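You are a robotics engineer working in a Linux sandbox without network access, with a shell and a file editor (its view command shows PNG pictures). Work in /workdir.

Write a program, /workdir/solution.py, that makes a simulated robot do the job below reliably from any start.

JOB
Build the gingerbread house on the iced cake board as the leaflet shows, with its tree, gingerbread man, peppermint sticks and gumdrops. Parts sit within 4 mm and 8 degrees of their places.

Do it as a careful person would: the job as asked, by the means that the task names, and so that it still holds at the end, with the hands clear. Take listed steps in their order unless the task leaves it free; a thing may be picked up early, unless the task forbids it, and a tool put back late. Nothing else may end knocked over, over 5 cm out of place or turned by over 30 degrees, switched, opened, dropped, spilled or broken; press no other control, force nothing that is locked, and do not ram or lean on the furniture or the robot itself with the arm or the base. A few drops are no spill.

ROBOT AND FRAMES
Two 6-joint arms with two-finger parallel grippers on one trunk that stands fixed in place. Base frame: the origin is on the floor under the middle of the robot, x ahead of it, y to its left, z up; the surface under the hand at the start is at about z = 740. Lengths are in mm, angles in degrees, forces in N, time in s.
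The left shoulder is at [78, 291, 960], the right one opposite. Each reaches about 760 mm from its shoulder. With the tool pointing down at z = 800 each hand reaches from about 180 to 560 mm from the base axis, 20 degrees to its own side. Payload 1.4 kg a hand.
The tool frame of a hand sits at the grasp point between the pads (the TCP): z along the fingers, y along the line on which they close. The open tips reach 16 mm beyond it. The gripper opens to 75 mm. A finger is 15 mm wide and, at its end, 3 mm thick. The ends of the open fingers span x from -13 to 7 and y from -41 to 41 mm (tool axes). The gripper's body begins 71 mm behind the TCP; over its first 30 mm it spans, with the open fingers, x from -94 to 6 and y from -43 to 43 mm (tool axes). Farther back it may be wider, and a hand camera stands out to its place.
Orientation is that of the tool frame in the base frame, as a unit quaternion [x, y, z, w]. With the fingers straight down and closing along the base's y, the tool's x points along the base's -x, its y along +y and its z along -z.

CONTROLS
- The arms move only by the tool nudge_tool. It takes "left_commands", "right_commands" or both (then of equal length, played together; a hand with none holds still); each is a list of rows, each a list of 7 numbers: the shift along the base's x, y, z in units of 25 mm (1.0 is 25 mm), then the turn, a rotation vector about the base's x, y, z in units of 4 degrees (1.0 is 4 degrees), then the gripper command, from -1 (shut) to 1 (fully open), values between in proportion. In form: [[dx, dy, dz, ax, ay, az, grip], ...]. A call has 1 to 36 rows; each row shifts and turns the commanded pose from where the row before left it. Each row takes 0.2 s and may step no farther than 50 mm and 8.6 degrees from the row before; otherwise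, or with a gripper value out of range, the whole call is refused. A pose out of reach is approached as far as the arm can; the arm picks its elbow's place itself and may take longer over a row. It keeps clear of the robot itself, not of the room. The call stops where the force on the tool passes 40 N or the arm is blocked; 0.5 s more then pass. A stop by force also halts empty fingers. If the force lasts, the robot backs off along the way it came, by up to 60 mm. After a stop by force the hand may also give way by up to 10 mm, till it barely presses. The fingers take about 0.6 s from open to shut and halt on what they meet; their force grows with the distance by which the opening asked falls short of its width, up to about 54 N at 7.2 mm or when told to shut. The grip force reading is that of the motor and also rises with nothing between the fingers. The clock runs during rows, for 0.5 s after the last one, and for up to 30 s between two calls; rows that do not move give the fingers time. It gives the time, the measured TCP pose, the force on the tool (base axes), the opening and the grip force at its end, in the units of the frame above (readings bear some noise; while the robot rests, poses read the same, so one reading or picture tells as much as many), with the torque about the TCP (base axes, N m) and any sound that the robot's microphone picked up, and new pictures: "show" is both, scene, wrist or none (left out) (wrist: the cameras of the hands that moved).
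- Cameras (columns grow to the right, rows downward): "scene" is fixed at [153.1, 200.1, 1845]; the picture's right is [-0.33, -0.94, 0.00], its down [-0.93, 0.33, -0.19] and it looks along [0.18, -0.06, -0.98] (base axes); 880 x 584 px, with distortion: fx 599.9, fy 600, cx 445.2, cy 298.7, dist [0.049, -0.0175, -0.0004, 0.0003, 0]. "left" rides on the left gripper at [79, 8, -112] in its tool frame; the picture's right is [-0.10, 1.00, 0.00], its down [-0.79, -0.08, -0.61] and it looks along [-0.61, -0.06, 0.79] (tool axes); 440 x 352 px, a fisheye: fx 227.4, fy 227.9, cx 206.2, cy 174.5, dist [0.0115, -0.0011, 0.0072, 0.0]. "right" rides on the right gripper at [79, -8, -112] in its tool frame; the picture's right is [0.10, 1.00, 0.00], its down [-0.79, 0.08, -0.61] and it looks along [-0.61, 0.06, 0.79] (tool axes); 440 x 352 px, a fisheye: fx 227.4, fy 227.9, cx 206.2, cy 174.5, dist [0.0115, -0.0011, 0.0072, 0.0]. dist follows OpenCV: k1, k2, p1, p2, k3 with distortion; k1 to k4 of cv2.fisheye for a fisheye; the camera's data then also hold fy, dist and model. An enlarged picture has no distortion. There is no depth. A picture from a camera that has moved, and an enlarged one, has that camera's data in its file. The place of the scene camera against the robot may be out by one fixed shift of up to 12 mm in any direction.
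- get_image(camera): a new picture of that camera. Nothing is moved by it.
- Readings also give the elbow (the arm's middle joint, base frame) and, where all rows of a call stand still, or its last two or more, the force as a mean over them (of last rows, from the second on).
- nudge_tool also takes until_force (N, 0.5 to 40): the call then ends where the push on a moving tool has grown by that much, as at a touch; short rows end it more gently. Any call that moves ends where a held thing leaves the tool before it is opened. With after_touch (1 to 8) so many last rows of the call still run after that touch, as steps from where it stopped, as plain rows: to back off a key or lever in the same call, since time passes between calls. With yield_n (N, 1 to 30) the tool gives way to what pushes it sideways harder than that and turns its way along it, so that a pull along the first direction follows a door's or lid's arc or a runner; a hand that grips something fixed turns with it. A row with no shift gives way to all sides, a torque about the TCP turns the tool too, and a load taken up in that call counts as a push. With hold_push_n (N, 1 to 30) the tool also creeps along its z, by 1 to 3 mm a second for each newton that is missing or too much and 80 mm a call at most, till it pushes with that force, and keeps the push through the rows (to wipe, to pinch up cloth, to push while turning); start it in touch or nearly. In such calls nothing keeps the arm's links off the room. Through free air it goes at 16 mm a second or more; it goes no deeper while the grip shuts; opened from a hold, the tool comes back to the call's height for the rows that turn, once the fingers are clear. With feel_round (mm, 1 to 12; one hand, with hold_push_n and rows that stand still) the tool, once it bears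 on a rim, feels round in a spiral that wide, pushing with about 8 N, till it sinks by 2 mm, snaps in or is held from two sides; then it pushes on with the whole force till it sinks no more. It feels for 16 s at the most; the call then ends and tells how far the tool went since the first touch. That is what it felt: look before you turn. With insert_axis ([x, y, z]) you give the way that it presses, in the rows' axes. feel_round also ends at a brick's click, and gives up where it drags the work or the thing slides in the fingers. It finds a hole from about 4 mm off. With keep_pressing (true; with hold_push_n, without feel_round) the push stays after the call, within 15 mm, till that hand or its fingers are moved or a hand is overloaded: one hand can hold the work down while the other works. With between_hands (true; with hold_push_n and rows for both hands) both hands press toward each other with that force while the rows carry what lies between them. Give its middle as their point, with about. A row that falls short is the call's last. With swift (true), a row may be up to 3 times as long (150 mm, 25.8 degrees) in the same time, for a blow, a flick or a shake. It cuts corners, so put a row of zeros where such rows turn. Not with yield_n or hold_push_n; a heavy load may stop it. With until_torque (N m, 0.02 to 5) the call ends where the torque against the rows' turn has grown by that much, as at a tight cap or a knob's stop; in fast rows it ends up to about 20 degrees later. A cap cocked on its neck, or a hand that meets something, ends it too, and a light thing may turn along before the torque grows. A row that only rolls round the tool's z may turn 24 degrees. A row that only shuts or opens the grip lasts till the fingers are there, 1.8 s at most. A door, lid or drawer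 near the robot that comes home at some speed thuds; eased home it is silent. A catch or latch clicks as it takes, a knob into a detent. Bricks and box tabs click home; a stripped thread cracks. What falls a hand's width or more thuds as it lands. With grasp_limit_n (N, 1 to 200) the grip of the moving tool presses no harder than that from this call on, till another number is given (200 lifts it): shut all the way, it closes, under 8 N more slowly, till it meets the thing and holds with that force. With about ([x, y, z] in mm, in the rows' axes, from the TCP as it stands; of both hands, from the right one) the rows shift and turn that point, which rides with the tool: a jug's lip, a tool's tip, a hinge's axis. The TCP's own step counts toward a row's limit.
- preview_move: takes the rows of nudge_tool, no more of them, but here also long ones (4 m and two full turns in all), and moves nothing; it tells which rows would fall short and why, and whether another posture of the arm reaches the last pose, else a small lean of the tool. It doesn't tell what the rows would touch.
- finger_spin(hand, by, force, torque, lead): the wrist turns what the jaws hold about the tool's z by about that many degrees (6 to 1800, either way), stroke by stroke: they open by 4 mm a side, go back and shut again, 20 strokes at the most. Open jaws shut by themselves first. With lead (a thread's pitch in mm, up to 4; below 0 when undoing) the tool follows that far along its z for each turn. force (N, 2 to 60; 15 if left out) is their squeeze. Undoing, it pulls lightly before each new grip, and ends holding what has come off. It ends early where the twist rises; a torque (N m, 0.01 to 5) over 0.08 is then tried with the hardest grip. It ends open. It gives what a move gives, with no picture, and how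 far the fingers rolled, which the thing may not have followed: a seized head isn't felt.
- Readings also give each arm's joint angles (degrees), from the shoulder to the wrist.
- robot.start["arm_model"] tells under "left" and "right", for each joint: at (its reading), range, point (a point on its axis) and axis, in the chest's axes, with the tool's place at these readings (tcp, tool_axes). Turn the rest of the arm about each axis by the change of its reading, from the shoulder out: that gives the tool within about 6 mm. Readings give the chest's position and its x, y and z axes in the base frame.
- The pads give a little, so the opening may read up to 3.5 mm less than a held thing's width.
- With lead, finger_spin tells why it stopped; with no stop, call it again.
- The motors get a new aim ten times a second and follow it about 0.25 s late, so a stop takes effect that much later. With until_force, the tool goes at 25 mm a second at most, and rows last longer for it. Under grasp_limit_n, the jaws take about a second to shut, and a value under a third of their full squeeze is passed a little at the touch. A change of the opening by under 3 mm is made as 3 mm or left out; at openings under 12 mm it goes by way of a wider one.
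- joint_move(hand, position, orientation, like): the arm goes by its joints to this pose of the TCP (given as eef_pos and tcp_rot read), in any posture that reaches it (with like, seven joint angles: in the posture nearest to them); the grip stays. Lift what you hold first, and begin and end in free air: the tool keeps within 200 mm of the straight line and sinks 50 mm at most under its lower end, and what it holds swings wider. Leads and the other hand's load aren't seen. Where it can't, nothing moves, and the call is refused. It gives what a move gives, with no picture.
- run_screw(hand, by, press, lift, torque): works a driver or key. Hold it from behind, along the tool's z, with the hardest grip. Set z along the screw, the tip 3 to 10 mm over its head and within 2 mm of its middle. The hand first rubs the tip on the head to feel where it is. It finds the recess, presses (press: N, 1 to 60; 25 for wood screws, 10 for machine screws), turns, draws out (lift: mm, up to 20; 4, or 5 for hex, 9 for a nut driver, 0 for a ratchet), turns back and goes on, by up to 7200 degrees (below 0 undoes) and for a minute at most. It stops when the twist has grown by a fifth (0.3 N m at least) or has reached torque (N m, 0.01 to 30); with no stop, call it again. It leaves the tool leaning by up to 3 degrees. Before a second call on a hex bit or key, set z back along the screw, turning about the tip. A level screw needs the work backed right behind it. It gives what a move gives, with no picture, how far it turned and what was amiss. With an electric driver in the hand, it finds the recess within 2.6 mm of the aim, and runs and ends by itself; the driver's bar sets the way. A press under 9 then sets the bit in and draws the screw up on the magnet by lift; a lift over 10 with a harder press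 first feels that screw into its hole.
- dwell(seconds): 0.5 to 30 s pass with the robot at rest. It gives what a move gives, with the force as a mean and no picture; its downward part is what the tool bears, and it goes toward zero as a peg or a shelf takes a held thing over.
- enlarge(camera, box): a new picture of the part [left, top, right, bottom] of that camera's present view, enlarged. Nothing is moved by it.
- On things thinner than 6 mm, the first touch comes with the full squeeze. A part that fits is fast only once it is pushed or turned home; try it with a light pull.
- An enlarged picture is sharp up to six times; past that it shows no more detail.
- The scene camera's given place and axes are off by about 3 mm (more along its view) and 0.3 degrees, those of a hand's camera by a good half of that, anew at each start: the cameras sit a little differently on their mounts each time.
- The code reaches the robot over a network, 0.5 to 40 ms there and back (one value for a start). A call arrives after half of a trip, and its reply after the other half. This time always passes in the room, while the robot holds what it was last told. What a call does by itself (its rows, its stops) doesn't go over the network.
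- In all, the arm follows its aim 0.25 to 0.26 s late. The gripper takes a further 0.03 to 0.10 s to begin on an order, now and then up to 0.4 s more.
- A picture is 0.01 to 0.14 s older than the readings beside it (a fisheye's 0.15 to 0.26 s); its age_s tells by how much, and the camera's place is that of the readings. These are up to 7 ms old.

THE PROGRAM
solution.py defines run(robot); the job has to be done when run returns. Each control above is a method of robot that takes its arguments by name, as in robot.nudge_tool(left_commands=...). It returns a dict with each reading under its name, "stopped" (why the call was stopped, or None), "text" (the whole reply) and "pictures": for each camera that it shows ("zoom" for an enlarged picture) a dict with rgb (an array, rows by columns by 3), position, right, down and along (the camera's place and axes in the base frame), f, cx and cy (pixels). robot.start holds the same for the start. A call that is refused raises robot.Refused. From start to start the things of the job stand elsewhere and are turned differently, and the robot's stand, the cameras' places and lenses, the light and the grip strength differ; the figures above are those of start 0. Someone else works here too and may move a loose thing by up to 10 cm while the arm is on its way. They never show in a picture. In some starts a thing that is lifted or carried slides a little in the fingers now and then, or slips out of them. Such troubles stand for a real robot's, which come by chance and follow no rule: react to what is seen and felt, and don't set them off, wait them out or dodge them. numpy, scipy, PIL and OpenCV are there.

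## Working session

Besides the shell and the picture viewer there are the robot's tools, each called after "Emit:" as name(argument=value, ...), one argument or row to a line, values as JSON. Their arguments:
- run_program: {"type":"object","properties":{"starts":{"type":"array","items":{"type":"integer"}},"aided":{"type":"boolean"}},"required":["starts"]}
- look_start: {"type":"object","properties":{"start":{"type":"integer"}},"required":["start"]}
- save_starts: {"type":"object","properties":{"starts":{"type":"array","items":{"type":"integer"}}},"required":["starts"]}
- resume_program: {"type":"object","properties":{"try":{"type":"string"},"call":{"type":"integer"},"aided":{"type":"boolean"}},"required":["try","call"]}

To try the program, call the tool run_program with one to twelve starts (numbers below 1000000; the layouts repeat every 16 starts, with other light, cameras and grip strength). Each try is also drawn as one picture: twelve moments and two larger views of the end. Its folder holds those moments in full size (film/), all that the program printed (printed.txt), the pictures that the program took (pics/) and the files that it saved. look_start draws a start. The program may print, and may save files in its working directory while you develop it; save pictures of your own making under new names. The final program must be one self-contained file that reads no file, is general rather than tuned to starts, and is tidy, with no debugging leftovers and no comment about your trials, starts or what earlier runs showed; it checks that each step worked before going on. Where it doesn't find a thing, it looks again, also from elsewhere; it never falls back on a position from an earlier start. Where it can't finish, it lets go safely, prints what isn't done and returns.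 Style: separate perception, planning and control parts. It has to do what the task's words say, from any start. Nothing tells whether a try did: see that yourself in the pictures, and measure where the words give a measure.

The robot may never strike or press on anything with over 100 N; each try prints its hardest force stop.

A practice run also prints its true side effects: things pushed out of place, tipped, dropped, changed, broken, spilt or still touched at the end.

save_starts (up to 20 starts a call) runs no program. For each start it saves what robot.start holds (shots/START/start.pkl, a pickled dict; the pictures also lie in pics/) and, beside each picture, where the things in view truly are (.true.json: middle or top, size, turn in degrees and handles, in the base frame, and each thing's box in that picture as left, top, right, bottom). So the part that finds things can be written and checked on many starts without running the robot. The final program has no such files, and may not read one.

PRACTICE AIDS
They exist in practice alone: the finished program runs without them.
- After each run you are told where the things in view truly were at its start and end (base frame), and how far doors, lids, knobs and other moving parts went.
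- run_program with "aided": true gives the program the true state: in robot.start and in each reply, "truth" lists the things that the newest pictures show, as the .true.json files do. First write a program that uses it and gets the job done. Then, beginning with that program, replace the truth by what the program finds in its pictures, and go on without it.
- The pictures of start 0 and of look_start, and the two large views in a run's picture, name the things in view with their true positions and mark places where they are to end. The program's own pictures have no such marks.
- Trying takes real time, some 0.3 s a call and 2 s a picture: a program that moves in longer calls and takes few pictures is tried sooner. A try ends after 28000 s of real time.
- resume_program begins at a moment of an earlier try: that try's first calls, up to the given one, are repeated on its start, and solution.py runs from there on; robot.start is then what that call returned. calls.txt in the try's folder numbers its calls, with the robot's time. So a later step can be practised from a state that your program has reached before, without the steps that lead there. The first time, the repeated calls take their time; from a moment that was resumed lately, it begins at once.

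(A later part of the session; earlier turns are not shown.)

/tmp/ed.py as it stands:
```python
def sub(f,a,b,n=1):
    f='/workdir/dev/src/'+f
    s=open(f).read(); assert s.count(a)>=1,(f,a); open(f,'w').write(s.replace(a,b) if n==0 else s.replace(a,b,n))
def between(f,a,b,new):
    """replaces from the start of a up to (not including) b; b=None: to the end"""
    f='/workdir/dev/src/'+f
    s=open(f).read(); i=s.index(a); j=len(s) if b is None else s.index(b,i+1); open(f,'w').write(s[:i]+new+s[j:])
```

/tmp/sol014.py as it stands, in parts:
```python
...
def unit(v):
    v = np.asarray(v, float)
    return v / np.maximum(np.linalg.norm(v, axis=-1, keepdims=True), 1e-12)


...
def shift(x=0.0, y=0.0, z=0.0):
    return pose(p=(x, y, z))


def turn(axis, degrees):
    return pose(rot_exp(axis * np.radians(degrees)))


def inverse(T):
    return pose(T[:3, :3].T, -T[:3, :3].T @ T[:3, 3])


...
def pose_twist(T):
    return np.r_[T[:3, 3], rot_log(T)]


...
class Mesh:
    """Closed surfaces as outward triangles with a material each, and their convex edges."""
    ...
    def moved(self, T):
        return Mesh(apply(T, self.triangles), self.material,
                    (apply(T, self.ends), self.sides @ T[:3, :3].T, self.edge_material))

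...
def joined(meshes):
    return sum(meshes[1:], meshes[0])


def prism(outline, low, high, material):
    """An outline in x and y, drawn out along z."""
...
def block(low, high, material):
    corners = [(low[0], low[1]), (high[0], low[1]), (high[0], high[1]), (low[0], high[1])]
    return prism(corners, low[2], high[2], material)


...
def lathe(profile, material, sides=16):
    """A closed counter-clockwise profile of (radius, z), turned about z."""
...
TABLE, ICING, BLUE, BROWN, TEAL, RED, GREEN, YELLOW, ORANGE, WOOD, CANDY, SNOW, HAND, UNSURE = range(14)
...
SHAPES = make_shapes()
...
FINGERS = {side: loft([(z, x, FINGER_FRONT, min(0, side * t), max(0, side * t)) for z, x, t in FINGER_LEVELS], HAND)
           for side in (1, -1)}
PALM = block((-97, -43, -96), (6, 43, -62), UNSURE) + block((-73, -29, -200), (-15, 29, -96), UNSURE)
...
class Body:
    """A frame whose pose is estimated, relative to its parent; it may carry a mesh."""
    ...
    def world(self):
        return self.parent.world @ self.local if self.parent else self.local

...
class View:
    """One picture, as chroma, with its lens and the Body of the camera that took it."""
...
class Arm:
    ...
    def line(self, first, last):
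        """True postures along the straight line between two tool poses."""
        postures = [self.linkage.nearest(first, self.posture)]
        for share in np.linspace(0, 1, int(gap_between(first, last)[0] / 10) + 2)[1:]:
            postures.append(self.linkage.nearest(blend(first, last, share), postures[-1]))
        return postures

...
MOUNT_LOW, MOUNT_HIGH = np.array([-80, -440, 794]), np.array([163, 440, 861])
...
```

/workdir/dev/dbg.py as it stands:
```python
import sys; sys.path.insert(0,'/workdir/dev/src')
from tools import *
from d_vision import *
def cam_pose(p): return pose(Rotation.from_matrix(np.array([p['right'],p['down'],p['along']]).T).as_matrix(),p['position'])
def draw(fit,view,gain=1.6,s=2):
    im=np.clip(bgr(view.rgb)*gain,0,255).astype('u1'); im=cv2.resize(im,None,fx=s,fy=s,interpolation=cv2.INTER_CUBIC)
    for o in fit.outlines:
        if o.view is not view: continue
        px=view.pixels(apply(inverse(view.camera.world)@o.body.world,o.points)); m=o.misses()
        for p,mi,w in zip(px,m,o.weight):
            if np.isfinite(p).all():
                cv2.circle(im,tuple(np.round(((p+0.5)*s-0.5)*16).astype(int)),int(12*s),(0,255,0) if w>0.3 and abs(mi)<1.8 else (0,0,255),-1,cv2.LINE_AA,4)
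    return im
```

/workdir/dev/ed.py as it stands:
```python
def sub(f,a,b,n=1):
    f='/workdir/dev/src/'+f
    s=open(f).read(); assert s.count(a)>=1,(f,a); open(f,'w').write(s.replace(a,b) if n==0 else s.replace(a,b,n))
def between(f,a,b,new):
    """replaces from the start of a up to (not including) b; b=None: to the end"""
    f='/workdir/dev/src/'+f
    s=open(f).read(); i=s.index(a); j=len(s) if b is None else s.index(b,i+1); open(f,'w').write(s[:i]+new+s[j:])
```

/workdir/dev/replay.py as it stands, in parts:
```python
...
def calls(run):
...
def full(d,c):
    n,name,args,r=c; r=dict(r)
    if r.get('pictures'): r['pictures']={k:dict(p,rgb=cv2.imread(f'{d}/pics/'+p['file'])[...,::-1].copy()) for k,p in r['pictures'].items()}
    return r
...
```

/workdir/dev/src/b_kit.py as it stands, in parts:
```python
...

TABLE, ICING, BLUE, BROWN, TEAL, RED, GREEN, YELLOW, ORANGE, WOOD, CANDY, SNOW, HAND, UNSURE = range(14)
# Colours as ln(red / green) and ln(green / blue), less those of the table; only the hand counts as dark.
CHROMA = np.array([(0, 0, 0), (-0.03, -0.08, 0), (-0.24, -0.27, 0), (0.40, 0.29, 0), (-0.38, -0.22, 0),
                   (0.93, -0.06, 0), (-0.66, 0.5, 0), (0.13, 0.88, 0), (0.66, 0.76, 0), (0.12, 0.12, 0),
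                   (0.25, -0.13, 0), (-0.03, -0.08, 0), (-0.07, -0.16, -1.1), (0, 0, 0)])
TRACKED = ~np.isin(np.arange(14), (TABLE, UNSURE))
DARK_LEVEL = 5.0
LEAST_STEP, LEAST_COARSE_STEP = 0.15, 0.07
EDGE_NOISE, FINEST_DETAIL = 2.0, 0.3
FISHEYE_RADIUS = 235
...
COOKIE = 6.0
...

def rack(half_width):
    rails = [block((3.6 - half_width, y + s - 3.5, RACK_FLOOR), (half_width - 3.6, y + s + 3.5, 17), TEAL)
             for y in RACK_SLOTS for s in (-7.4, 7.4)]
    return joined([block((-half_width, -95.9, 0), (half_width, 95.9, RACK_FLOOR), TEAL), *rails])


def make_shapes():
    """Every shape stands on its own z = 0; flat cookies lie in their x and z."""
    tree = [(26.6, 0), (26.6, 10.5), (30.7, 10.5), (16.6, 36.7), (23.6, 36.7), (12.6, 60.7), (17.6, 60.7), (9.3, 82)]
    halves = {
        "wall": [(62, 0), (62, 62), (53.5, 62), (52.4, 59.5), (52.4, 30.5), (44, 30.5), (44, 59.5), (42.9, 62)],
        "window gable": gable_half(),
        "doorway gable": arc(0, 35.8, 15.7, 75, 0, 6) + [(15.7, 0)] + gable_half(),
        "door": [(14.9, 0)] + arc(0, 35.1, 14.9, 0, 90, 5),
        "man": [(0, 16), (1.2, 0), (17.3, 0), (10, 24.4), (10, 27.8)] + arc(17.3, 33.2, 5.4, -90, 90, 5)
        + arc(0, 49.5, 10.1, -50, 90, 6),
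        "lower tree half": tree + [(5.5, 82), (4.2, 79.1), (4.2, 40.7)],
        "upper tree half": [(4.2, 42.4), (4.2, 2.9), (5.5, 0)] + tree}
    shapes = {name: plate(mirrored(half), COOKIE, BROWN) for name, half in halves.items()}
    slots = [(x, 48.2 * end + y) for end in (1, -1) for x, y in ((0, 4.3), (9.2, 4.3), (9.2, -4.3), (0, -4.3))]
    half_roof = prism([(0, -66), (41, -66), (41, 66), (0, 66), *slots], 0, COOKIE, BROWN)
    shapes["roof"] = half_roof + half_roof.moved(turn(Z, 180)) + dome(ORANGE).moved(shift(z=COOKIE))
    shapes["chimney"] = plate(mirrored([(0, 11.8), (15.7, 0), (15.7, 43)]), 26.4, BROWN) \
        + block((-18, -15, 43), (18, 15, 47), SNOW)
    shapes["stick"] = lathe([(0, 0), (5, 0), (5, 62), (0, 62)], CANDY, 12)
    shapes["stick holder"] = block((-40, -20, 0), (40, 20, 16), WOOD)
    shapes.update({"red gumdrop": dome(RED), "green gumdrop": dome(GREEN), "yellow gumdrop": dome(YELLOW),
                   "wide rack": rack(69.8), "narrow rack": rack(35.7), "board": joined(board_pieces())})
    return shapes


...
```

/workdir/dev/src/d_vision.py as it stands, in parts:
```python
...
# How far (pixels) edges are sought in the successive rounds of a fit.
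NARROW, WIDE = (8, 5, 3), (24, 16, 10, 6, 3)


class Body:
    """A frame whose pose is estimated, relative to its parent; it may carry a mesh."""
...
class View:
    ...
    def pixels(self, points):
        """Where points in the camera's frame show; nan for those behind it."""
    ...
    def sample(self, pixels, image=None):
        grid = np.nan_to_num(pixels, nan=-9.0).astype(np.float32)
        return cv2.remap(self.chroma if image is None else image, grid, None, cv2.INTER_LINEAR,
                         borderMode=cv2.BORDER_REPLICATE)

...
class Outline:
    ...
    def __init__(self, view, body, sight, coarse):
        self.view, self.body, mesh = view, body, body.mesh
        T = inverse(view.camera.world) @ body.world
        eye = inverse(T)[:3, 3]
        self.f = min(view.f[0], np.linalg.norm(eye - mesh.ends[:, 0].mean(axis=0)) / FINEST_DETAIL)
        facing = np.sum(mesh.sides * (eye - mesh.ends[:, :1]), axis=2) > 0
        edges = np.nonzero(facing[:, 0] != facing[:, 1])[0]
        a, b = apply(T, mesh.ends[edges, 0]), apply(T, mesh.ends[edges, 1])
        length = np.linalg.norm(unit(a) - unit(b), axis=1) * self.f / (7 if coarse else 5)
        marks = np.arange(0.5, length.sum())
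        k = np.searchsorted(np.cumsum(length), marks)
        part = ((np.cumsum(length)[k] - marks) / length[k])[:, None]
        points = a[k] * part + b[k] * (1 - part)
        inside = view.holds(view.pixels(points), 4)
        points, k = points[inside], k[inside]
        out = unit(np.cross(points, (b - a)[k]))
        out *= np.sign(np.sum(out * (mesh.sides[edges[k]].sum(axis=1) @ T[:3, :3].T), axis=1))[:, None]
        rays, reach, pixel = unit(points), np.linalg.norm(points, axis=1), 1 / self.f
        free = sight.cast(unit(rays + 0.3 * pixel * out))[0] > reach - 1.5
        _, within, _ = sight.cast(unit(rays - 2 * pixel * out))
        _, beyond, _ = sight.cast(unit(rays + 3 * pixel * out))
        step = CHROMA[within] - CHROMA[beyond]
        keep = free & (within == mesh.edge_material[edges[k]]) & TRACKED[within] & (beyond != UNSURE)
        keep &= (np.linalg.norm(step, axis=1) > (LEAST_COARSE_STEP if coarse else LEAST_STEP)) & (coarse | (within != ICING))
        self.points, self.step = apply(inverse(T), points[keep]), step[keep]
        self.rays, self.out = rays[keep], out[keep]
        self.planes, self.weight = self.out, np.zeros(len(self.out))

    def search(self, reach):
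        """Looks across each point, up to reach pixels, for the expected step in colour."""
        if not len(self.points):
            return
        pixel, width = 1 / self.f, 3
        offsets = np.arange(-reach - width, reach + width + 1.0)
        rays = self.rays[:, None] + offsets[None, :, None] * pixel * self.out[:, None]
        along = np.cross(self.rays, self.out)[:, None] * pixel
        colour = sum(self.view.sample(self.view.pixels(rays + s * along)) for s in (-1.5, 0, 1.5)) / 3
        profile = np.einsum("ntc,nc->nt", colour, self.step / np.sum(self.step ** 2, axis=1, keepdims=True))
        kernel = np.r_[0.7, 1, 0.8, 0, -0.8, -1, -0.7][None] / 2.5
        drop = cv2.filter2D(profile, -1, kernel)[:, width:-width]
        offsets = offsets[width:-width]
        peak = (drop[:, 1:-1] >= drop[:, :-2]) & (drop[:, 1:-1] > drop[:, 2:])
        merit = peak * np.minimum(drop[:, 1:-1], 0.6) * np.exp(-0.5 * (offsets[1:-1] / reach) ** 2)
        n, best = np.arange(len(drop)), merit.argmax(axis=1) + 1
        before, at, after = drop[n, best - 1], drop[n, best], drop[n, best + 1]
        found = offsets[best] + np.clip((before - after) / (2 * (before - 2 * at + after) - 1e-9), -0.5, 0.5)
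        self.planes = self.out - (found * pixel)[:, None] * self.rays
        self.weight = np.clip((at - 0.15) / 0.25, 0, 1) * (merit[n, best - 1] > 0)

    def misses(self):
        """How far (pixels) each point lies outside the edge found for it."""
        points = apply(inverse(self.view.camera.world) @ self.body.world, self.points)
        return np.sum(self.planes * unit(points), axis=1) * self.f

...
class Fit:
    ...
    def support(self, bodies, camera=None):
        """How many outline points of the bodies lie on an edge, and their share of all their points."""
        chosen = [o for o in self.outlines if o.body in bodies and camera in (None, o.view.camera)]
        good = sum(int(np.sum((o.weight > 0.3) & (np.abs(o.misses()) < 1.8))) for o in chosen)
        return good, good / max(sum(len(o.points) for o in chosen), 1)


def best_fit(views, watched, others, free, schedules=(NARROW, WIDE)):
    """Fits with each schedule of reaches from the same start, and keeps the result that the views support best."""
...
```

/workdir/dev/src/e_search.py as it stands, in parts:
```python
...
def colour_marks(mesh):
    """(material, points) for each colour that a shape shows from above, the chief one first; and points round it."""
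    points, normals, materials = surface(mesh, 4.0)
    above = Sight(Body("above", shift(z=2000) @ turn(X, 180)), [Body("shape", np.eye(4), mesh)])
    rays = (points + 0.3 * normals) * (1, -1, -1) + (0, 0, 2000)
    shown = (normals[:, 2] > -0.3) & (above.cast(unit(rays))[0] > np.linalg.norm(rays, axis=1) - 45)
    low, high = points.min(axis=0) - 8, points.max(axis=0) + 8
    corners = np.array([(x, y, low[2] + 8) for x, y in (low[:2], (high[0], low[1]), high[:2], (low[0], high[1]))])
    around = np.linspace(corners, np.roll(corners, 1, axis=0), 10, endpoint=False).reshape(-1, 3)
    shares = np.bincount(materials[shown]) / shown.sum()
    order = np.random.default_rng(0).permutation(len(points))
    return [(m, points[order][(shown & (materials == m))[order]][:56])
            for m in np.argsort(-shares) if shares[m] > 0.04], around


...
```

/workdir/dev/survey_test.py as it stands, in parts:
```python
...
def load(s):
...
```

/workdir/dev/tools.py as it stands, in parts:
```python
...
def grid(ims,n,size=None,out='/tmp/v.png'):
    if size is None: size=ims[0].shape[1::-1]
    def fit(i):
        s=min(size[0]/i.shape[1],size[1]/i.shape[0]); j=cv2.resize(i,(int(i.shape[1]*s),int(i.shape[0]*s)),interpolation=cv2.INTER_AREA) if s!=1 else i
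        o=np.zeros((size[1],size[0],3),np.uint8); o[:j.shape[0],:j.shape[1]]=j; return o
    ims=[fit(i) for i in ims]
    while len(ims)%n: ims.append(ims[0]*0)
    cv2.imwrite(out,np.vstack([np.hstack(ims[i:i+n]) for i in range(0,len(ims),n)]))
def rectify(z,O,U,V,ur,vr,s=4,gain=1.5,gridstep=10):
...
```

```bash
cd /workdir/dev; cat > looks.py <<'E'
"""the looks of a run, restored with the present models"""
from replay import *
from l_handle import *
from tools import grid,rectify,bgr
from dbg import draw
class Look:
    def __init__(s,d,calls,L):
        s.n,s.truth,s.run,s.tints=L['n'],L['truth'],d,L.get('tints'); s.bodies=[]; side=1
        for name,T,p,place in L['bodies']:
            mesh=SHAPES.get(name)
            if name=='mount': mesh=block(MOUNT_LOW,MOUNT_HIGH,HAND)
            if name.endswith(' hand'): mesh=PALM
            if name=='finger': mesh=FINGERS[side]; side=-side
            if name=='link': mesh=block((-36,-36,-30),(36,36,280),UNSURE)
            b=Body(name,T,mesh); b.kind=name; b.place=place; s.bodies.append(b)
        for b,(_,_,p,_) in zip(s.bodies,L['bodies']): b.parent=None if p is None else s.bodies[p]
        s._v=[(calls[n],c) for n,c in L['views']]; s._views=None
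        s.freeb=[s.bodies[i] for i in L['free']]; s.start=L['start']; s.after=[b.local for b in s.freeb]
        pr=L['prior'].reshape(-1,6).copy(); pr[:,3:]=np.degrees(pr[:,3:]); s.free=dict(zip(s.freeb,pr))
        s.watched=[s.bodies[i] for i in L['watched']]; s.others=[b for b in s.bodies if b.mesh]; s.board=s.bodies[0]
    @property
    def views(s):
        if s._views is None: s._views=[View(list(full(s.run,c)['pictures'].values())[0],s.bodies[k]) for c,k in s._v]
        return s._views
    def rewind(s):
        for b,T in zip(s.freeb,s.start): b.local=T
    def named(s,name): return [b for b in s.bodies if b.name==name]
def looks(run):
    d,c=calls(run); c={x[0]:x for x in c}; out={}
    with open(d+'/looks.pkl','rb') as f:
        while True:
            try: L=pickle.load(f)
            except (EOFError,pickle.UnpicklingError): break
            out[L['n']]=Look(d,c,L)
    return out
def flat(view,T,ur,vr,s=5,**k):
    """a view rectified onto the xy plane of T"""
    C=view.camera.world; z=dict(rgb=view.rgb,position=C[:3,3],right=C[:3,0],down=C[:3,1],along=C[:3,2],f=view.f[0],cx=view.centre[0],cy=view.centre[1])
    return rectify(z,T[:3,3],T[:3,0],T[:3,1],ur,vr,s,**k)
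def deg(T):
    v=pose_twist(T); v[3:]=np.degrees(v[3:]); return np.round(v,1)
np.set_printoptions(suppress=True,precision=2,linewidth=200)
E
cat > /tmp/t.py <<'E'
from looks import *
ims=[]
for run,ns in (('014_start0',(252,254)),('014_start1',(243,245))):
    L=looks(run); print([n for n in L if 240<n<262])
    for n in ns:
        if n not in L: continue
        l=L[n]; roof=[b for b in l.freeb if b.name=='roof'][0]
        ims.append(flat(l.views[0],roof.world@shift(z=6.5)@turn(Z,90),(-72,72),(-47,47),s=6))
grid(ims,2)
E
./py /tmp/t.py
```

```text
[242, 245, 249, 252, 254, 256, 258, 261]
[243, 245, 247, 249, 251, 254, 259]
```

View /tmp/v.png

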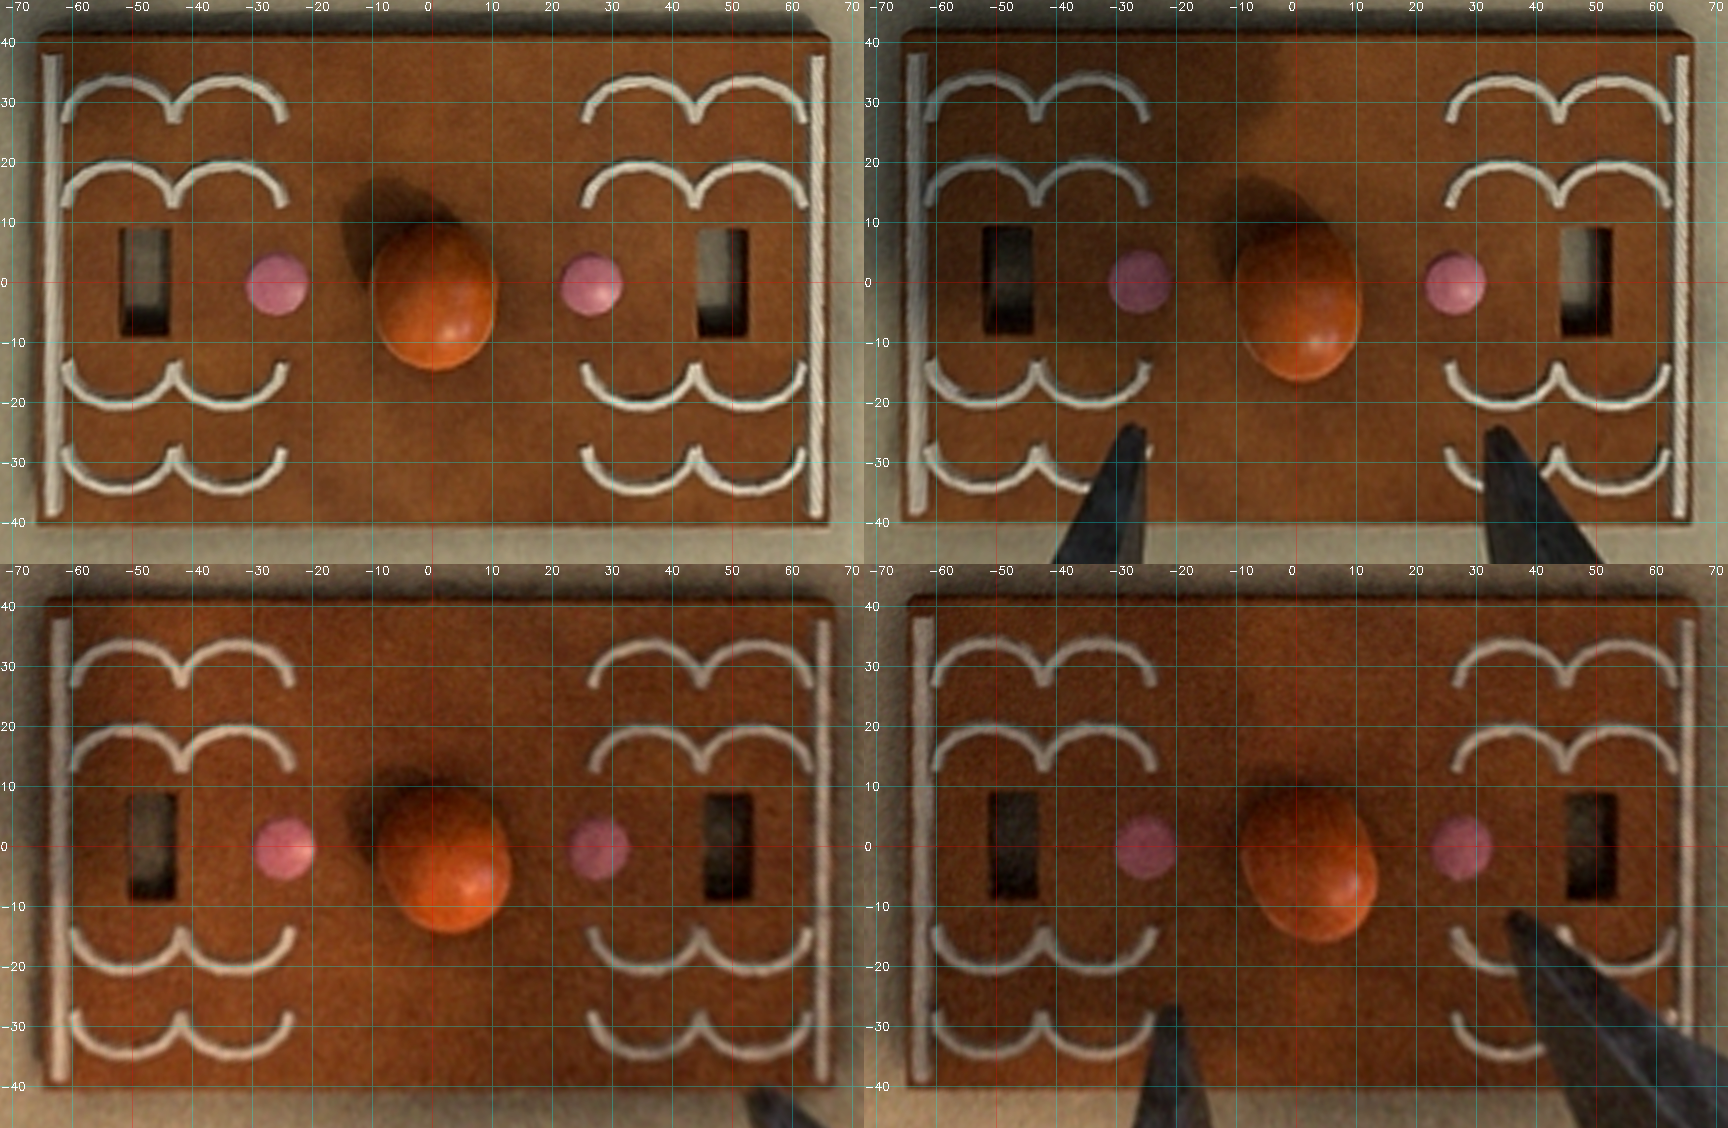

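```bash
cd /workdir/dev
cat > /tmp/e.py <<'E'
from ed import *
sub('b_kit.py','''TABLE, ICING, BLUE, BROWN, TEAL, RED, GREEN, YELLOW, ORANGE, WOOD, CANDY, SNOW, HAND, UNSURE = range(14)
# Colours as ln(red / green) and ln(green / blue), less those of the table; only the hand counts as dark.''',
'''TABLE, ICING, BLUE, BROWN, TEAL, RED, GREEN, YELLOW, ORANGE, WOOD, CANDY, SNOW, HAND, PIPING, UNSURE = range(15)
# Colours as ln(red / green) and ln(green / blue), less those of the table; only the hand and piping count by brightness.''')
sub('b_kit.py','(-0.07, -0.16, -1.1), (0, 0, 0)])\nTRACKED = ~np.isin(np.arange(14), (TABLE, UNSURE))','(-0.07, -0.16, -1.1), (0.1, 0, 0.7), (0, 0, 0)])\nTRACKED = ~np.isin(np.arange(len(CHROMA)), (TABLE, UNSURE))')
sub('b_kit.py','EDGE_NOISE, FINEST_DETAIL = 2.0, 0.3','EDGE_NOISE, FINEST_DETAIL, BLUR = 2.0, 0.3, 1.2')
sub('b_kit.py','def rack(half_width):','''def piping(line):
    """A thin white line on a face that looks along z."""
    ends = np.stack([line[:-1], line[1:]], axis=1)
    return Mesh(np.zeros((0, 3, 3)), PIPING, (ends, np.tile(Z, (len(ends), 2, 1)), np.full(len(ends), PIPING)))


def roof(P=dict(x1=13.5, x2=27.5, y1=34.4, y2=52.6, a=6.4, b=9.1, h=0.7, sx=9.2, sy=4.3, sc=48.2, w=41, l=66, r0=10, r1=9.3, r2=7.5, z1=9.9, z2=15.1, z3=17.4, z4=19)):
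    slots = [(x, P['sc'] * end + y) for end in (1, -1) for x, y in ((0, P['sy']), (P['sx'], P['sy']), (P['sx'], -P['sy']), (0, -P['sy']))]
    angles = np.radians(np.linspace(-78, 78, 7))
    scallops = [piping(np.c_[x + P['a'] * np.cos(angles), side * y + P['b'] * np.sin(angles), np.full(7, COOKIE + P['h'])])
                for x, y, side in product((P['x1'], P['x2']), (P['y1'], P['y2']), (1, -1))]
    half = joined([prism([(0, -P['l']), (P['w'], -P['l']), (P['w'], P['l']), (0, P['l']), *slots], 0, COOKIE, BROWN), *scallops,
                   block((-39, 61.5, COOKIE), (39, P['l'] + 0.1, COOKIE + 2.5), UNSURE)])
    knob = lathe([(0, 0), (P['r0'], 0), (P['r1'], P['z1']), (P['r2'], P['z2']), (4.8, P['z3']), (0, P['z4'])], ORANGE)
    return half + half.moved(turn(Z, 180)) + knob.moved(shift(z=COOKIE))


def rack(half_width):''')
between('b_kit.py','    slots = [(x, 48.2 * end','    shapes["chimney"]','    shapes["roof"] = roof()\n')
sub('e_search.py','shown = (normals[:, 2] > -0.3) & (above','shown = TRACKED[materials] & (normals[:, 2] > -0.3) & (above')
sub('d_vision.py','''        facing = np.sum(mesh.sides * (eye - mesh.ends[:, :1]), axis=2) > 0
        edges = np.nonzero(facing[:, 0] != facing[:, 1])[0]
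''','''        facing = np.sum(mesh.sides * unit(eye - mesh.ends[:, :1]), axis=2)
        edges = np.nonzero(np.where(mesh.edge_material == PIPING, facing[:, 0] > 0.25, facing[:, 0] * facing[:, 1] < 0))[0]
''')
sub('d_vision.py','''        out *= np.sign(np.sum(out * (mesh.sides[edges[k]].sum(axis=1) @ T[:3, :3].T), axis=1))[:, None]
''','''        out *= np.copysign(1, np.sum(out * (mesh.sides[edges[k]].sum(axis=1) @ T[:3, :3].T), axis=1))[:, None]
''')
sub('d_vision.py','''        step = CHROMA[within] - CHROMA[beyond]
        keep = free & (within == mesh.edge_material[edges[k]]) & TRACKED[within] & (beyond != UNSURE)
''','''        own = mesh.edge_material[edges[k]]
        step = CHROMA[own] - CHROMA[beyond]
        keep = free & np.where(own == PIPING, (within == BROWN) & (beyond == BROWN), within == own) & TRACKED[own] & (beyond != UNSURE)
''')
sub('d_vision.py','''        self.rays, self.out = rays[keep], out[keep]
''','''        self.rays, self.out, self.is_line = rays[keep], out[keep], own[keep] == PIPING
''')
between('d_vision.py','        """Looks across each point','    def misses(self):','''        """Looks across each point, up to reach pixels, for the expected step in colour or the thin line."""
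        if not len(self.points):
            return
        pixel, width = 1 / self.f, len(LINE_KERNEL) // 2
        offsets = np.arange(-reach - width, reach + width + 1.0)
        rays = self.rays[:, None] + offsets[None, :, None] * pixel * self.out[:, None]
        along = np.cross(self.rays, self.out)[:, None] * pixel
        colour = sum(self.view.sample(self.view.pixels(rays + s * along)) for s in (-1.5, 0, 1.5)) / 3
        profile = np.einsum("ntc,nc->nt", colour, self.step / np.sum(self.step ** 2, axis=1, keepdims=True))
        drop = np.where(self.is_line[:, None], *(cv2.filter2D(profile, -1, k[None]) for k in (LINE_KERNEL, STEP_KERNEL)))
        drop, offsets = drop[:, width:-width], offsets[width:-width]
        peak = (drop[:, 1:-1] >= drop[:, :-2]) & (drop[:, 1:-1] > drop[:, 2:])
        merit = peak * np.minimum(drop[:, 1:-1], 0.6) * np.exp(-0.5 * (offsets[1:-1] / reach) ** 2)
        n, best = np.arange(len(drop)), merit.argmax(axis=1) + 1
        before, at, after = drop[n, best - 1], drop[n, best], drop[n, best + 1]
        found = offsets[best] + np.clip((before - after) / (2 * (before - 2 * at + after) - 1e-9), -0.5, 0.5)
        # Blur carries the lighter side's colour into the darker side.
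        lighter = colour[n, best + width + 3, 2] - colour[n, best + width - 3, 2]
        found += 0.59 * BLUR * self.view.f[0] ** -1 * self.f * lighter * ~self.is_line
        self.planes = self.out - (found * pixel)[:, None] * self.rays
        self.weight = np.clip((at - 0.15) / 0.25, 0, 1) * (merit[n, best - 1] > 0)

''')
sub('d_vision.py','NARROW, WIDE = (8, 5, 3), (24, 16, 10, 6, 3)\n','''NARROW, WIDE = (8, 5, 3), (24, 16, 10, 6, 3)
STEP_KERNEL = np.array([0.7, 1, 0.8, 0, -0.8, -1, -0.7]) / 2.5
LINE_KERNEL = np.array([-0.6, -0.7, -0.4, 0.2, 0.9, 1.2, 0.9, 0.2, -0.4, -0.7, -0.6]) / 2.5
''')
E
./py /tmp/e.py
cat > /tmp/t.py <<'E'
from looks import *
import d_vision
ims=[]
for run,ns in (('014_start0',(252,256,261)),('014_start1',(245,254)),('014_start13',(269,276))):
    L=looks(run)
    for n in ns:
        l=L[n]; roof=[b for b in l.freeb if b.name=='roof'][0]; l.rewind()
        f=best_fit(l.views,[roof],l.others,l.free); print(run,n,f.support([roof]),[deg(inverse(a)@b.local) for a,b in zip(l.after,l.freeb)])
        ims.append(draw(f,l.views[0],s=1.2))
grid(ims,4,(440,440))
E
./py /tmp/t.py
```

```text
014_start0 252 (228, 0.991304347826087) [array([ 0. , -0. ,  0.2, -0. ,  0. , -0. ]), array([ 0.1,  0.3,  0. , -0. , -0. , -0. ])]
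014_start0 256 (215, 0.9388646288209607) [array([ 0.2, -0. , -2. ,  0.2, -0.1, -0. ]), array([ 0.1,  0. , -0. ,  0. ,  0. , -0. ])]
014_start0 261 (170, 0.604982206405694) [array([-0.5,  0.5,  1.2,  0.4,  0.2,  0.2])]
014_start1 245 (196, 0.9607843137254902) [array([ 0. , -0.3,  0.6, -0. ,  0.1, -0. ]), array([-0.2,  1. ,  0. , -0. , -0. , -0. ])]
014_start1 254 (167, 0.65234375) [array([-0.4, -0.4,  1.1, -0.4,  0.3, -0.1])]
014_start13 269 (210, 0.9859154929577465) [array([ 0.8, -0.1,  1. , -0.3,  0.1,  0.4]), array([-0.4,  1.1,  0. , -0. ,  0. , -0.2])]
014_start13 276 (96, 0.6808510638297872) [array([ 0.1,  0.4,  0.2, -0.1,  0.5,  0.3])]
```

View /tmp/v.png

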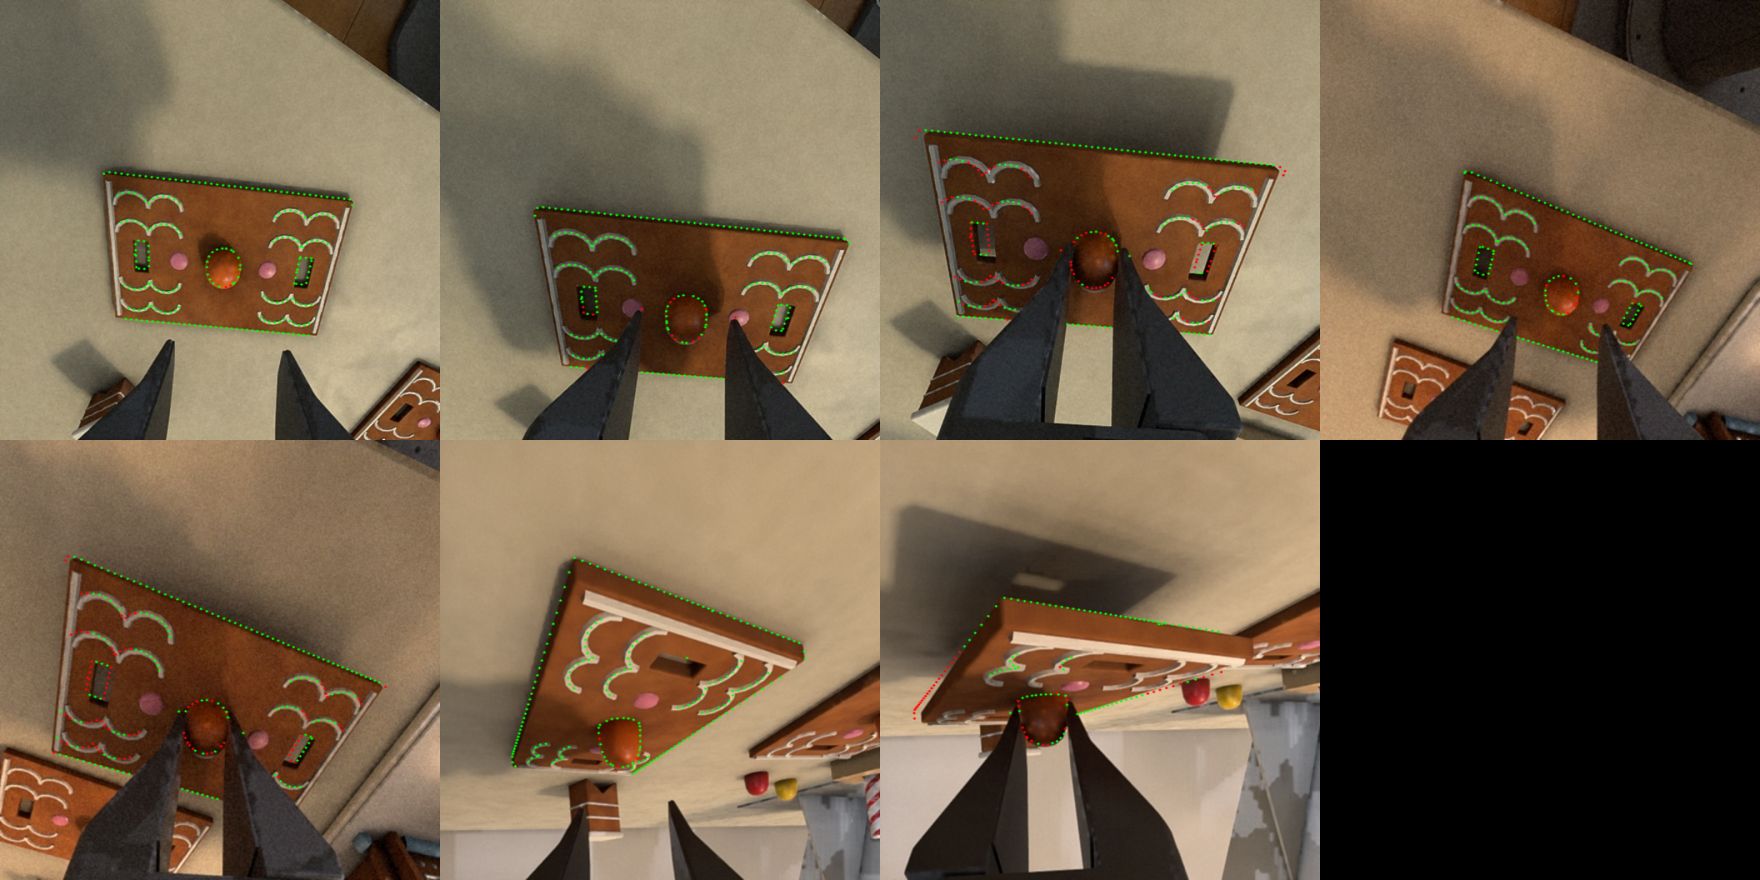

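```bash
cd /workdir/dev; cat > /tmp/t.py <<'E'
from looks import *
import d_vision
ims=[]
for run,ns in (('014_start0',(258,261,266,278)),('014_start1',(251,254)),('014_start13',(273,276))):
    L=looks(run)
    for n in ns:
        l=L[n]; roof=[b for b in l.freeb if b.name=='roof'][0]; l.rewind(); cam=l.views[0].camera
        before=inverse(roof.world)@cam.parent.world
        for k in range(3): f=best_fit(l.views[:1],[roof],l.others,{roof:(10,10,10,5,5,5)})
        print(run,n,f.support([roof]),'tool in roof',deg(before)[:3],'->',deg(inverse(roof.world)@cam.parent.world)[:3],deg(inverse(before)@inverse(roof.world)@cam.parent.world)[3:], l.views[0].f,l.views[0].centre)
        ims.append(draw(f,l.views[0],s=1.2))
grid(ims,4,(440,440))
E
./py /tmp/t.py
```

```text
014_start0 258 (213, 0.9383259911894273) tool in roof [-0.5  0.2 23.3] -> [-1.2  0.5 25.4] [ 0.4 -0.3  0. ] [322.2 322.2] [246.1 355. ]
014_start0 261 (204, 0.7259786476868327) tool in roof [-0.7  0.  23.5] -> [-1.4 -1.8 28.5] [0.3 2.1 0.3] [367.4 367.4] [215.6 293.7]
014_start0 266 (161, 0.8256410256410256) tool in roof [-1.7  0.4 28.2] -> [-3.  -1.2 33.2] [-0.2  3.1 -0.1] [311.9 311.9] [241.6 366. ]
014_start0 278 (159, 0.795) tool in roof [-3.9  0.3 32.1] -> [-2.9 -0.8 32.9] [-0.8  1.8 -1.2] [312.5 312.5] [234.5 365.2]
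014_start1 251 (213, 0.9141630901287554) tool in roof [ 0.4  1.  23.9] -> [ 0.8 -0.5 22.9] [-0.2  0.   0.1] [311.9 311.9] [241.6 366. ]
014_start1 254 (191, 0.74609375) tool in roof [ 1.3  0.4 23.1] -> [ 0.6 -2.4 25.5] [-2.9  1.2 -1. ] [346.8 346.8] [206.3 324.7]
014_start13 273 (146, 0.8957055214723927) tool in roof [-2.5  3.9 22.6] -> [-2.2  2.6 21.2] [-0.3  0.1  0. ] [349.8 349.8] [194.8 330. ]
014_start13 276 (106, 0.7066666666666667) tool in roof [-2.2  3.8 21.8] -> [-4.2  5.8 21.6] [ 0.9  0.4 -0.4] [359.5 359.5] [167.6 312.9]
```

View /tmp/v.png

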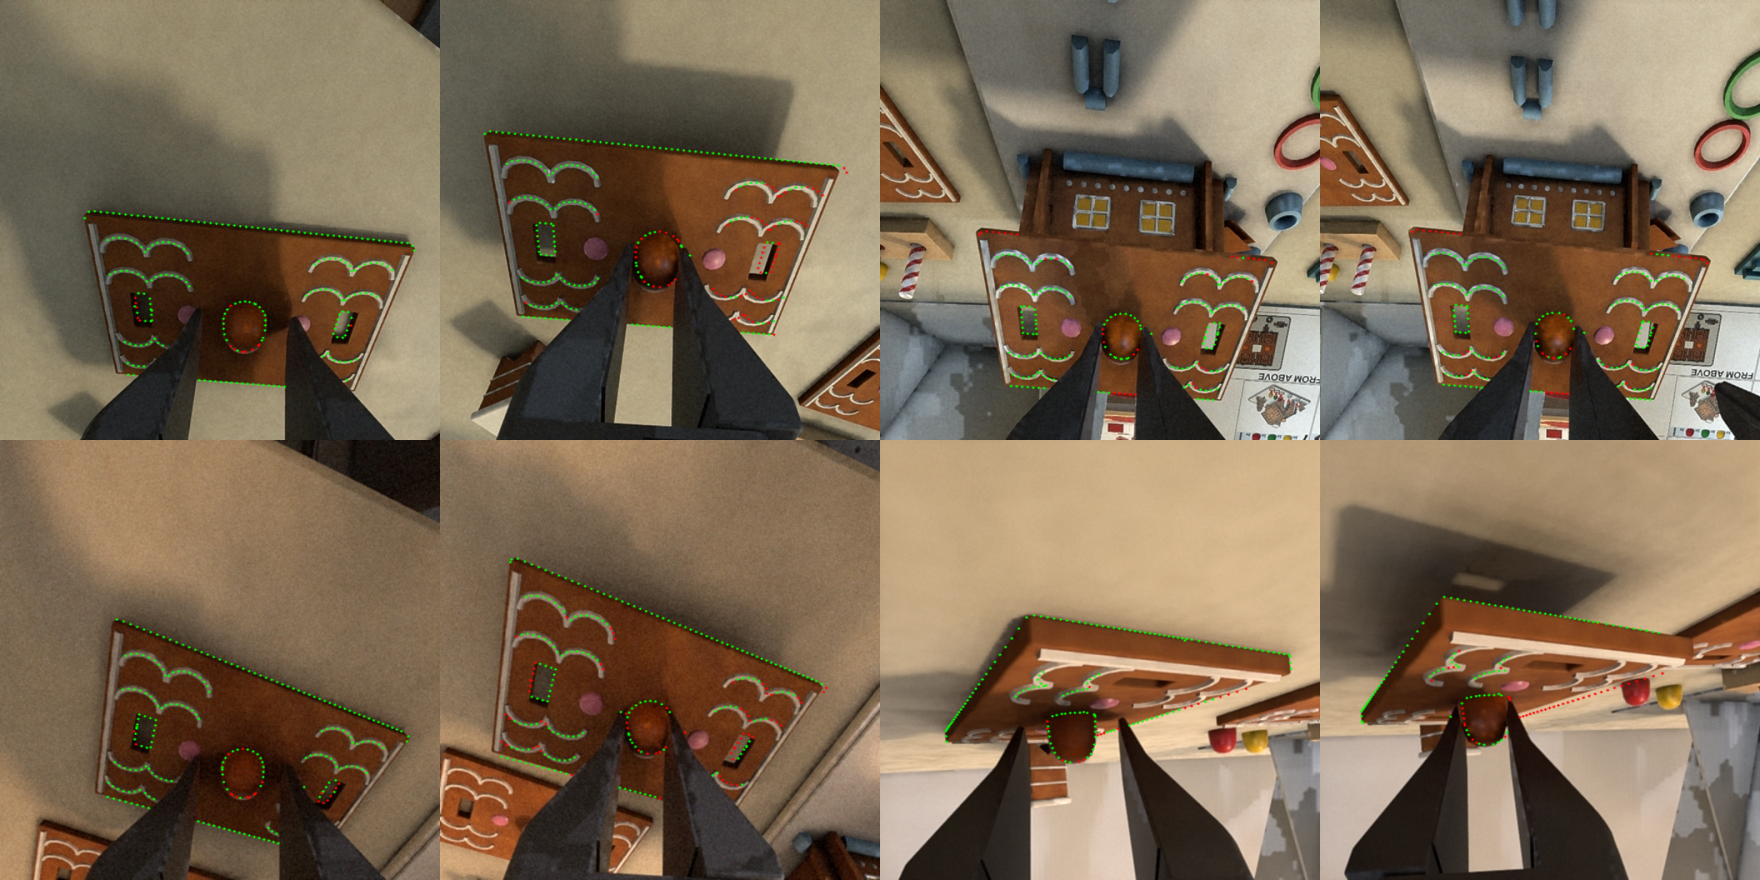

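```bash
cd /workdir/dev; cat > /tmp/t.py <<'E'
from looks import *
d,c=calls('014_start0')
print({k:v for k,v in c[0][3]['pictures']['right'].items()})
for n in (252,256,261,266):
    x=c[n]; p=x[3]['pictures']['zoom']; print(x[2],{k:v for k,v in p.items()}, cv2.imread(d+'/pics/'+p['file']).shape, x[3]['text'][:300])
    print(open(d+'/pics/'+p['file'][:-3]+'json').read()[:600]) if n==261 else 0
E
./py /tmp/t.py
```

```text
{'position': array([ 207.9, -425.9, 1067.6]), 'right': array([-0.09,  1.  , -0.  ]), 'down': array([0.79, 0.07, 0.6 ]), 'along': array([ 0.6 ,  0.05, -0.8 ]), 'f': 227.4, 'cx': 206.2, 'cy': 174.5, 'fy': 227.9, 'dist': array([ 0.01, -0.  ,  0.01,  0.  ]), 'model': 'fisheye', 'age_s': 0.203, 'file': '000_right.png'}
{'camera': 'right', 'box': [106, 6, 300, 191]} {'position': array([ 281.9, -457. ,  976.2]), 'right': array([-0.42,  0.91,  0.06]), 'down': array([0.74, 0.3 , 0.6 ]), 'along': array([ 0.53,  0.29, -0.79]), 'f': 390.6, 'cx': 228.2, 'cy': 396.4, 'age_s': 0.206, 'file': '289_zoom.png'} (440, 440, 3) 1.72 times; it has an f, cx and cy of its own
{'camera': 'right', 'box': [80, 9, 310, 205]} {'position': array([ 284.7, -459. ,  885.7]), 'right': array([-0.42,  0.91,  0.06]), 'down': array([0.74, 0.3 , 0.6 ]), 'along': array([ 0.53,  0.29, -0.8 ]), 'f': 320.3, 'cx': 246.2, 'cy': 357.1, 'age_s': 0.186, 'file': '293_zoom.png'} (440, 440, 3) 1.41 times; it has an f, cx and cy of its own
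{'camera': 'right', 'box': [93, 69, 323, 205]} {'position': array([ 285. , -458.5,  906. ]), 'right': array([-0.42,  0.91,  0.05]), 'down': array([0.74, 0.3 , 0.6 ]), 'along': array([ 0.53,  0.29, -0.8 ]), 'f': 367.4, 'cx': 215.6, 'cy': 293.7, 'age_s': 0.19, 'file': '298_zoom.png'} (440, 440, 3) 1.62 times; it has an f, cx and cy of its own
{"position": [285.0, -458.5, 906.0], "right": [-0.4181, 0.9068, 0.0539], "down": [0.7389, 0.305, 0.6008], "along": [0.5284, 0.291, -0.7976], "f": 367.4, "cx": 215.6, "cy": 293.7, "age_s": 0.19}
{'camera': 'left', 'box': [115, 0, 342, 170]} {'position': array([169.7,  87.5, 933.3]), 'right': array([ 0.15,  0.84, -0.51]), 'down': array([0.07, 0.51, 0.86]), 'along': array([ 0.99, -0.17,  0.01]), 'f': 313.0, 'cx': 166.9, 'cy': 397.8, 'age_s': 0.207, 'file': '304_zoom.png'} (440, 440, 3) 1.38 times; it has an f, cx and cy of its own
```

```bash
cd /workdir/dev; cat > /tmp/t.py <<'E'
from looks import *
import d_vision
for run,ns in (('014_start0',(252,258,261,266)),('014_start1',(251,254)),('014_start13',(276,))):
    L=looks(run)
    for n in ns:
        l=L[n]; roof=[b for b in l.freeb if b.name=='roof'][0]; v=l.views[0]; f0=v.f.copy(); c0=v.centre.copy(); res=[]
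        l.rewind(); T0=roof.local
        for ax,s,dc in [(a,1,0) for a in (0.94,0.96,0.98,1,1.02)]+[(1,s,0) for s in (0.9,1.1)]+[(1,1,-15),(1,1,15)]:
            v.f=f0*(ax,1)*s; v.centre=c0+(0,dc); roof.local=T0@shift(z=0)
            if s!=1 or dc:
                C=inverse(v.camera.world)@roof.world; p=C[:3,3].copy(); q=p*(1,1,s); q[1]-=dc/v.f[1]*q[2]; C[:3,3]=q; W=v.camera.world@C
                roof.local=inverse(roof.parent.world)@W if roof.parent else W
            for k in range(3): f=best_fit([v],[roof],[roof]+[b for b in l.others if b.name=='finger'],{roof:(10,10,10,5,5,5)})
            m=np.concatenate([o.misses()[o.weight>.3] for o in f.outlines])
            res.append(f'{ax},{s},{dc}: {f.support([roof])[1]:.2f}/{np.median(np.abs(m)):.2f}')
        print(run,n,' | '.join(res))
E
./py /tmp/t.py
```

```text
014_start0 252 0.94,1,0: 0.93/0.49 | 0.96,1,0: 0.97/0.37 | 0.98,1,0: 0.99/0.18 | 1,1,0: 0.99/0.15 | 1.02,1,0: 0.98/0.33 | 1,0.9,0: 0.96/0.16 | 1,1.1,0: 0.97/0.30 | 1,1,-15: 0.97/0.29 | 1,1,15: 0.98/0.16
014_start0 258 0.94,1,0: 0.77/0.52 | 0.96,1,0: 0.86/0.45 | 0.98,1,0: 0.92/0.41 | 1,1,0: 0.94/0.26 | 1.02,1,0: 0.97/0.28 | 1,0.9,0: 0.89/0.29 | 1,1.1,0: 0.92/0.29 | 1,1,-15: 0.94/0.23 | 1,1,15: 0.89/0.38
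014_start0 261 0.94,1,0: 0.94/0.31 | 0.96,1,0: 0.93/0.32 | 0.98,1,0: 0.80/0.44 | 1,1,0: 0.73/0.41 | 1.02,1,0: 0.66/0.33 | 1,0.9,0: 0.87/0.74 | 1,1.1,0: 0.66/0.25 | 1,1,-15: 0.69/0.25 | 1,1,15: 0.78/0.47
014_start0 266 0.94,1,0: 0.77/0.32 | 0.96,1,0: 0.78/0.43 | 0.98,1,0: 0.77/0.61 | 1,1,0: 0.69/0.65 | 1.02,1,0: 0.61/0.58 | 1,0.9,0: 0.75/0.49 | 1,1.1,0: 0.62/0.70 | 1,1,-15: 0.62/0.58 | 1,1,15: 0.76/0.59
014_start1 251 0.94,1,0: 0.82/0.50 | 0.96,1,0: 0.84/0.46 | 0.98,1,0: 0.90/0.38 | 1,1,0: 0.91/0.25 | 1.02,1,0: 0.91/0.29 | 1,0.9,0: 0.88/0.27 | 1,1.1,0: 0.88/0.29 | 1,1,-15: 0.89/0.26 | 1,1,15: 0.90/0.35
014_start1 254 0.94,1,0: 0.94/0.23 | 0.96,1,0: 0.93/0.37 | 0.98,1,0: 0.82/0.55 | 1,1,0: 0.74/0.60 | 1.02,1,0: 0.62/0.55 | 1,0.9,0: 0.82/0.58 | 1,1.1,0: 0.66/0.47 | 1,1,-15: 0.65/0.49 | 1,1,15: 0.82/0.57
014_start13 276 0.94,1,0: 0.86/0.21 | 0.96,1,0: 0.87/0.23 | 0.98,1,0: 0.72/0.35 | 1,1,0: 0.69/0.33 | 1.02,1,0: 0.68/0.87 | 1,0.9,0: 0.81/0.22 | 1,1.1,0: 0.53/0.89 | 1,1,-15: 0.68/0.35 | 1,1,15: 0.70/0.23
```

```bash
cd /workdir/dev; cat > /tmp/t.py <<'E'
from looks import *
import d_vision
for run,ns in (('014_start0',(261,266)),('014_start1',(254,)),('014_start13',(276,))):
    L=looks(run)
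    for n in ns:
        l=L[n]; roof=[b for b in l.freeb if b.name=='roof'][0]; v=l.views[0]; res=[]
        l.rewind(); T0=roof.local
        for a,z in product((-12,-6,0,6,12),(0,-6)):
            roof.local=T0@shift(z=16)@turn(Y,a)@shift(z=z-16)
            for k in range(3): f=best_fit([v],[roof],[roof]+[b for b in l.others if b.name=='finger'],{roof:(10,10,10,5,5,5)})
            m=np.concatenate([o.misses()[o.weight>.3] for o in f.outlines])
            res.append((round(f.support([roof])[1],2),round(np.median(np.abs(m)),2),deg(inverse(T0)@roof.local).tolist()))
        print(run,n,*sorted(res)[-2:],sep='\n   ')
d,c=calls('014_start0')
for n in (258,261,265,266): print(c[n][2],c[n][3]['text'],{k:v for k,v in c[n][3]['pictures']['zoom'].items() if k in('f','cx','cy')})
E
./py /tmp/t.py
```

```text
014_start0
   261
   (0.75, np.float64(0.54), [2.0, 1.7, -5.6, 0.3, -2.7, 0.4])
   (0.75, np.float64(0.57), [2.1, 1.7, -5.6, 0.3, -2.6, 0.4])
014_start0
   266
   (0.69, np.float64(0.72), [3.0, 1.5, -4.6, 0.1, -3.0, 0.1])
   (0.69, np.float64(0.73), [3.0, 1.5, -4.6, 0.1, -3.0, 0.0])
014_start1
   254
   (0.75, np.float64(0.59), [1.6, 1.5, -2.5, -2.3, -1.9, -0.9])
   (0.76, np.float64(0.56), [1.5, 1.6, -2.3, -2.1, -1.9, -0.9])
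014_start13
   276
   (0.71, np.float64(0.49), [2.3, -3.9, 0.1, -0.6, -0.3, -0.2])
   (0.72, np.float64(0.36), [2.4, -4.7, 0.0, -0.9, -0.3, -0.5])
{'camera': 'right', 'box': [80, 11, 310, 205]} 1.42 times; it has an f, cx and cy of its own {'f': 322.2, 'cx': 246.1, 'cy': 355.0}
{'camera': 'right', 'box': [93, 69, 323, 205]} 1.62 times; it has an f, cx and cy of its own {'f': 367.4, 'cx': 215.6, 'cy': 293.7}
{'camera': 'right', 'box': [82, 0, 312, 205]} 1.37 times; it has an f, cx and cy of its own {'f': 311.9, 'cx': 241.6, 'cy': 366.0}
{'camera': 'left', 'box': [115, 0, 342, 170]} 1.38 times; it has an f, cx and cy of its own {'f': 313.0, 'cx': 166.9, 'cy': 397.8}
```

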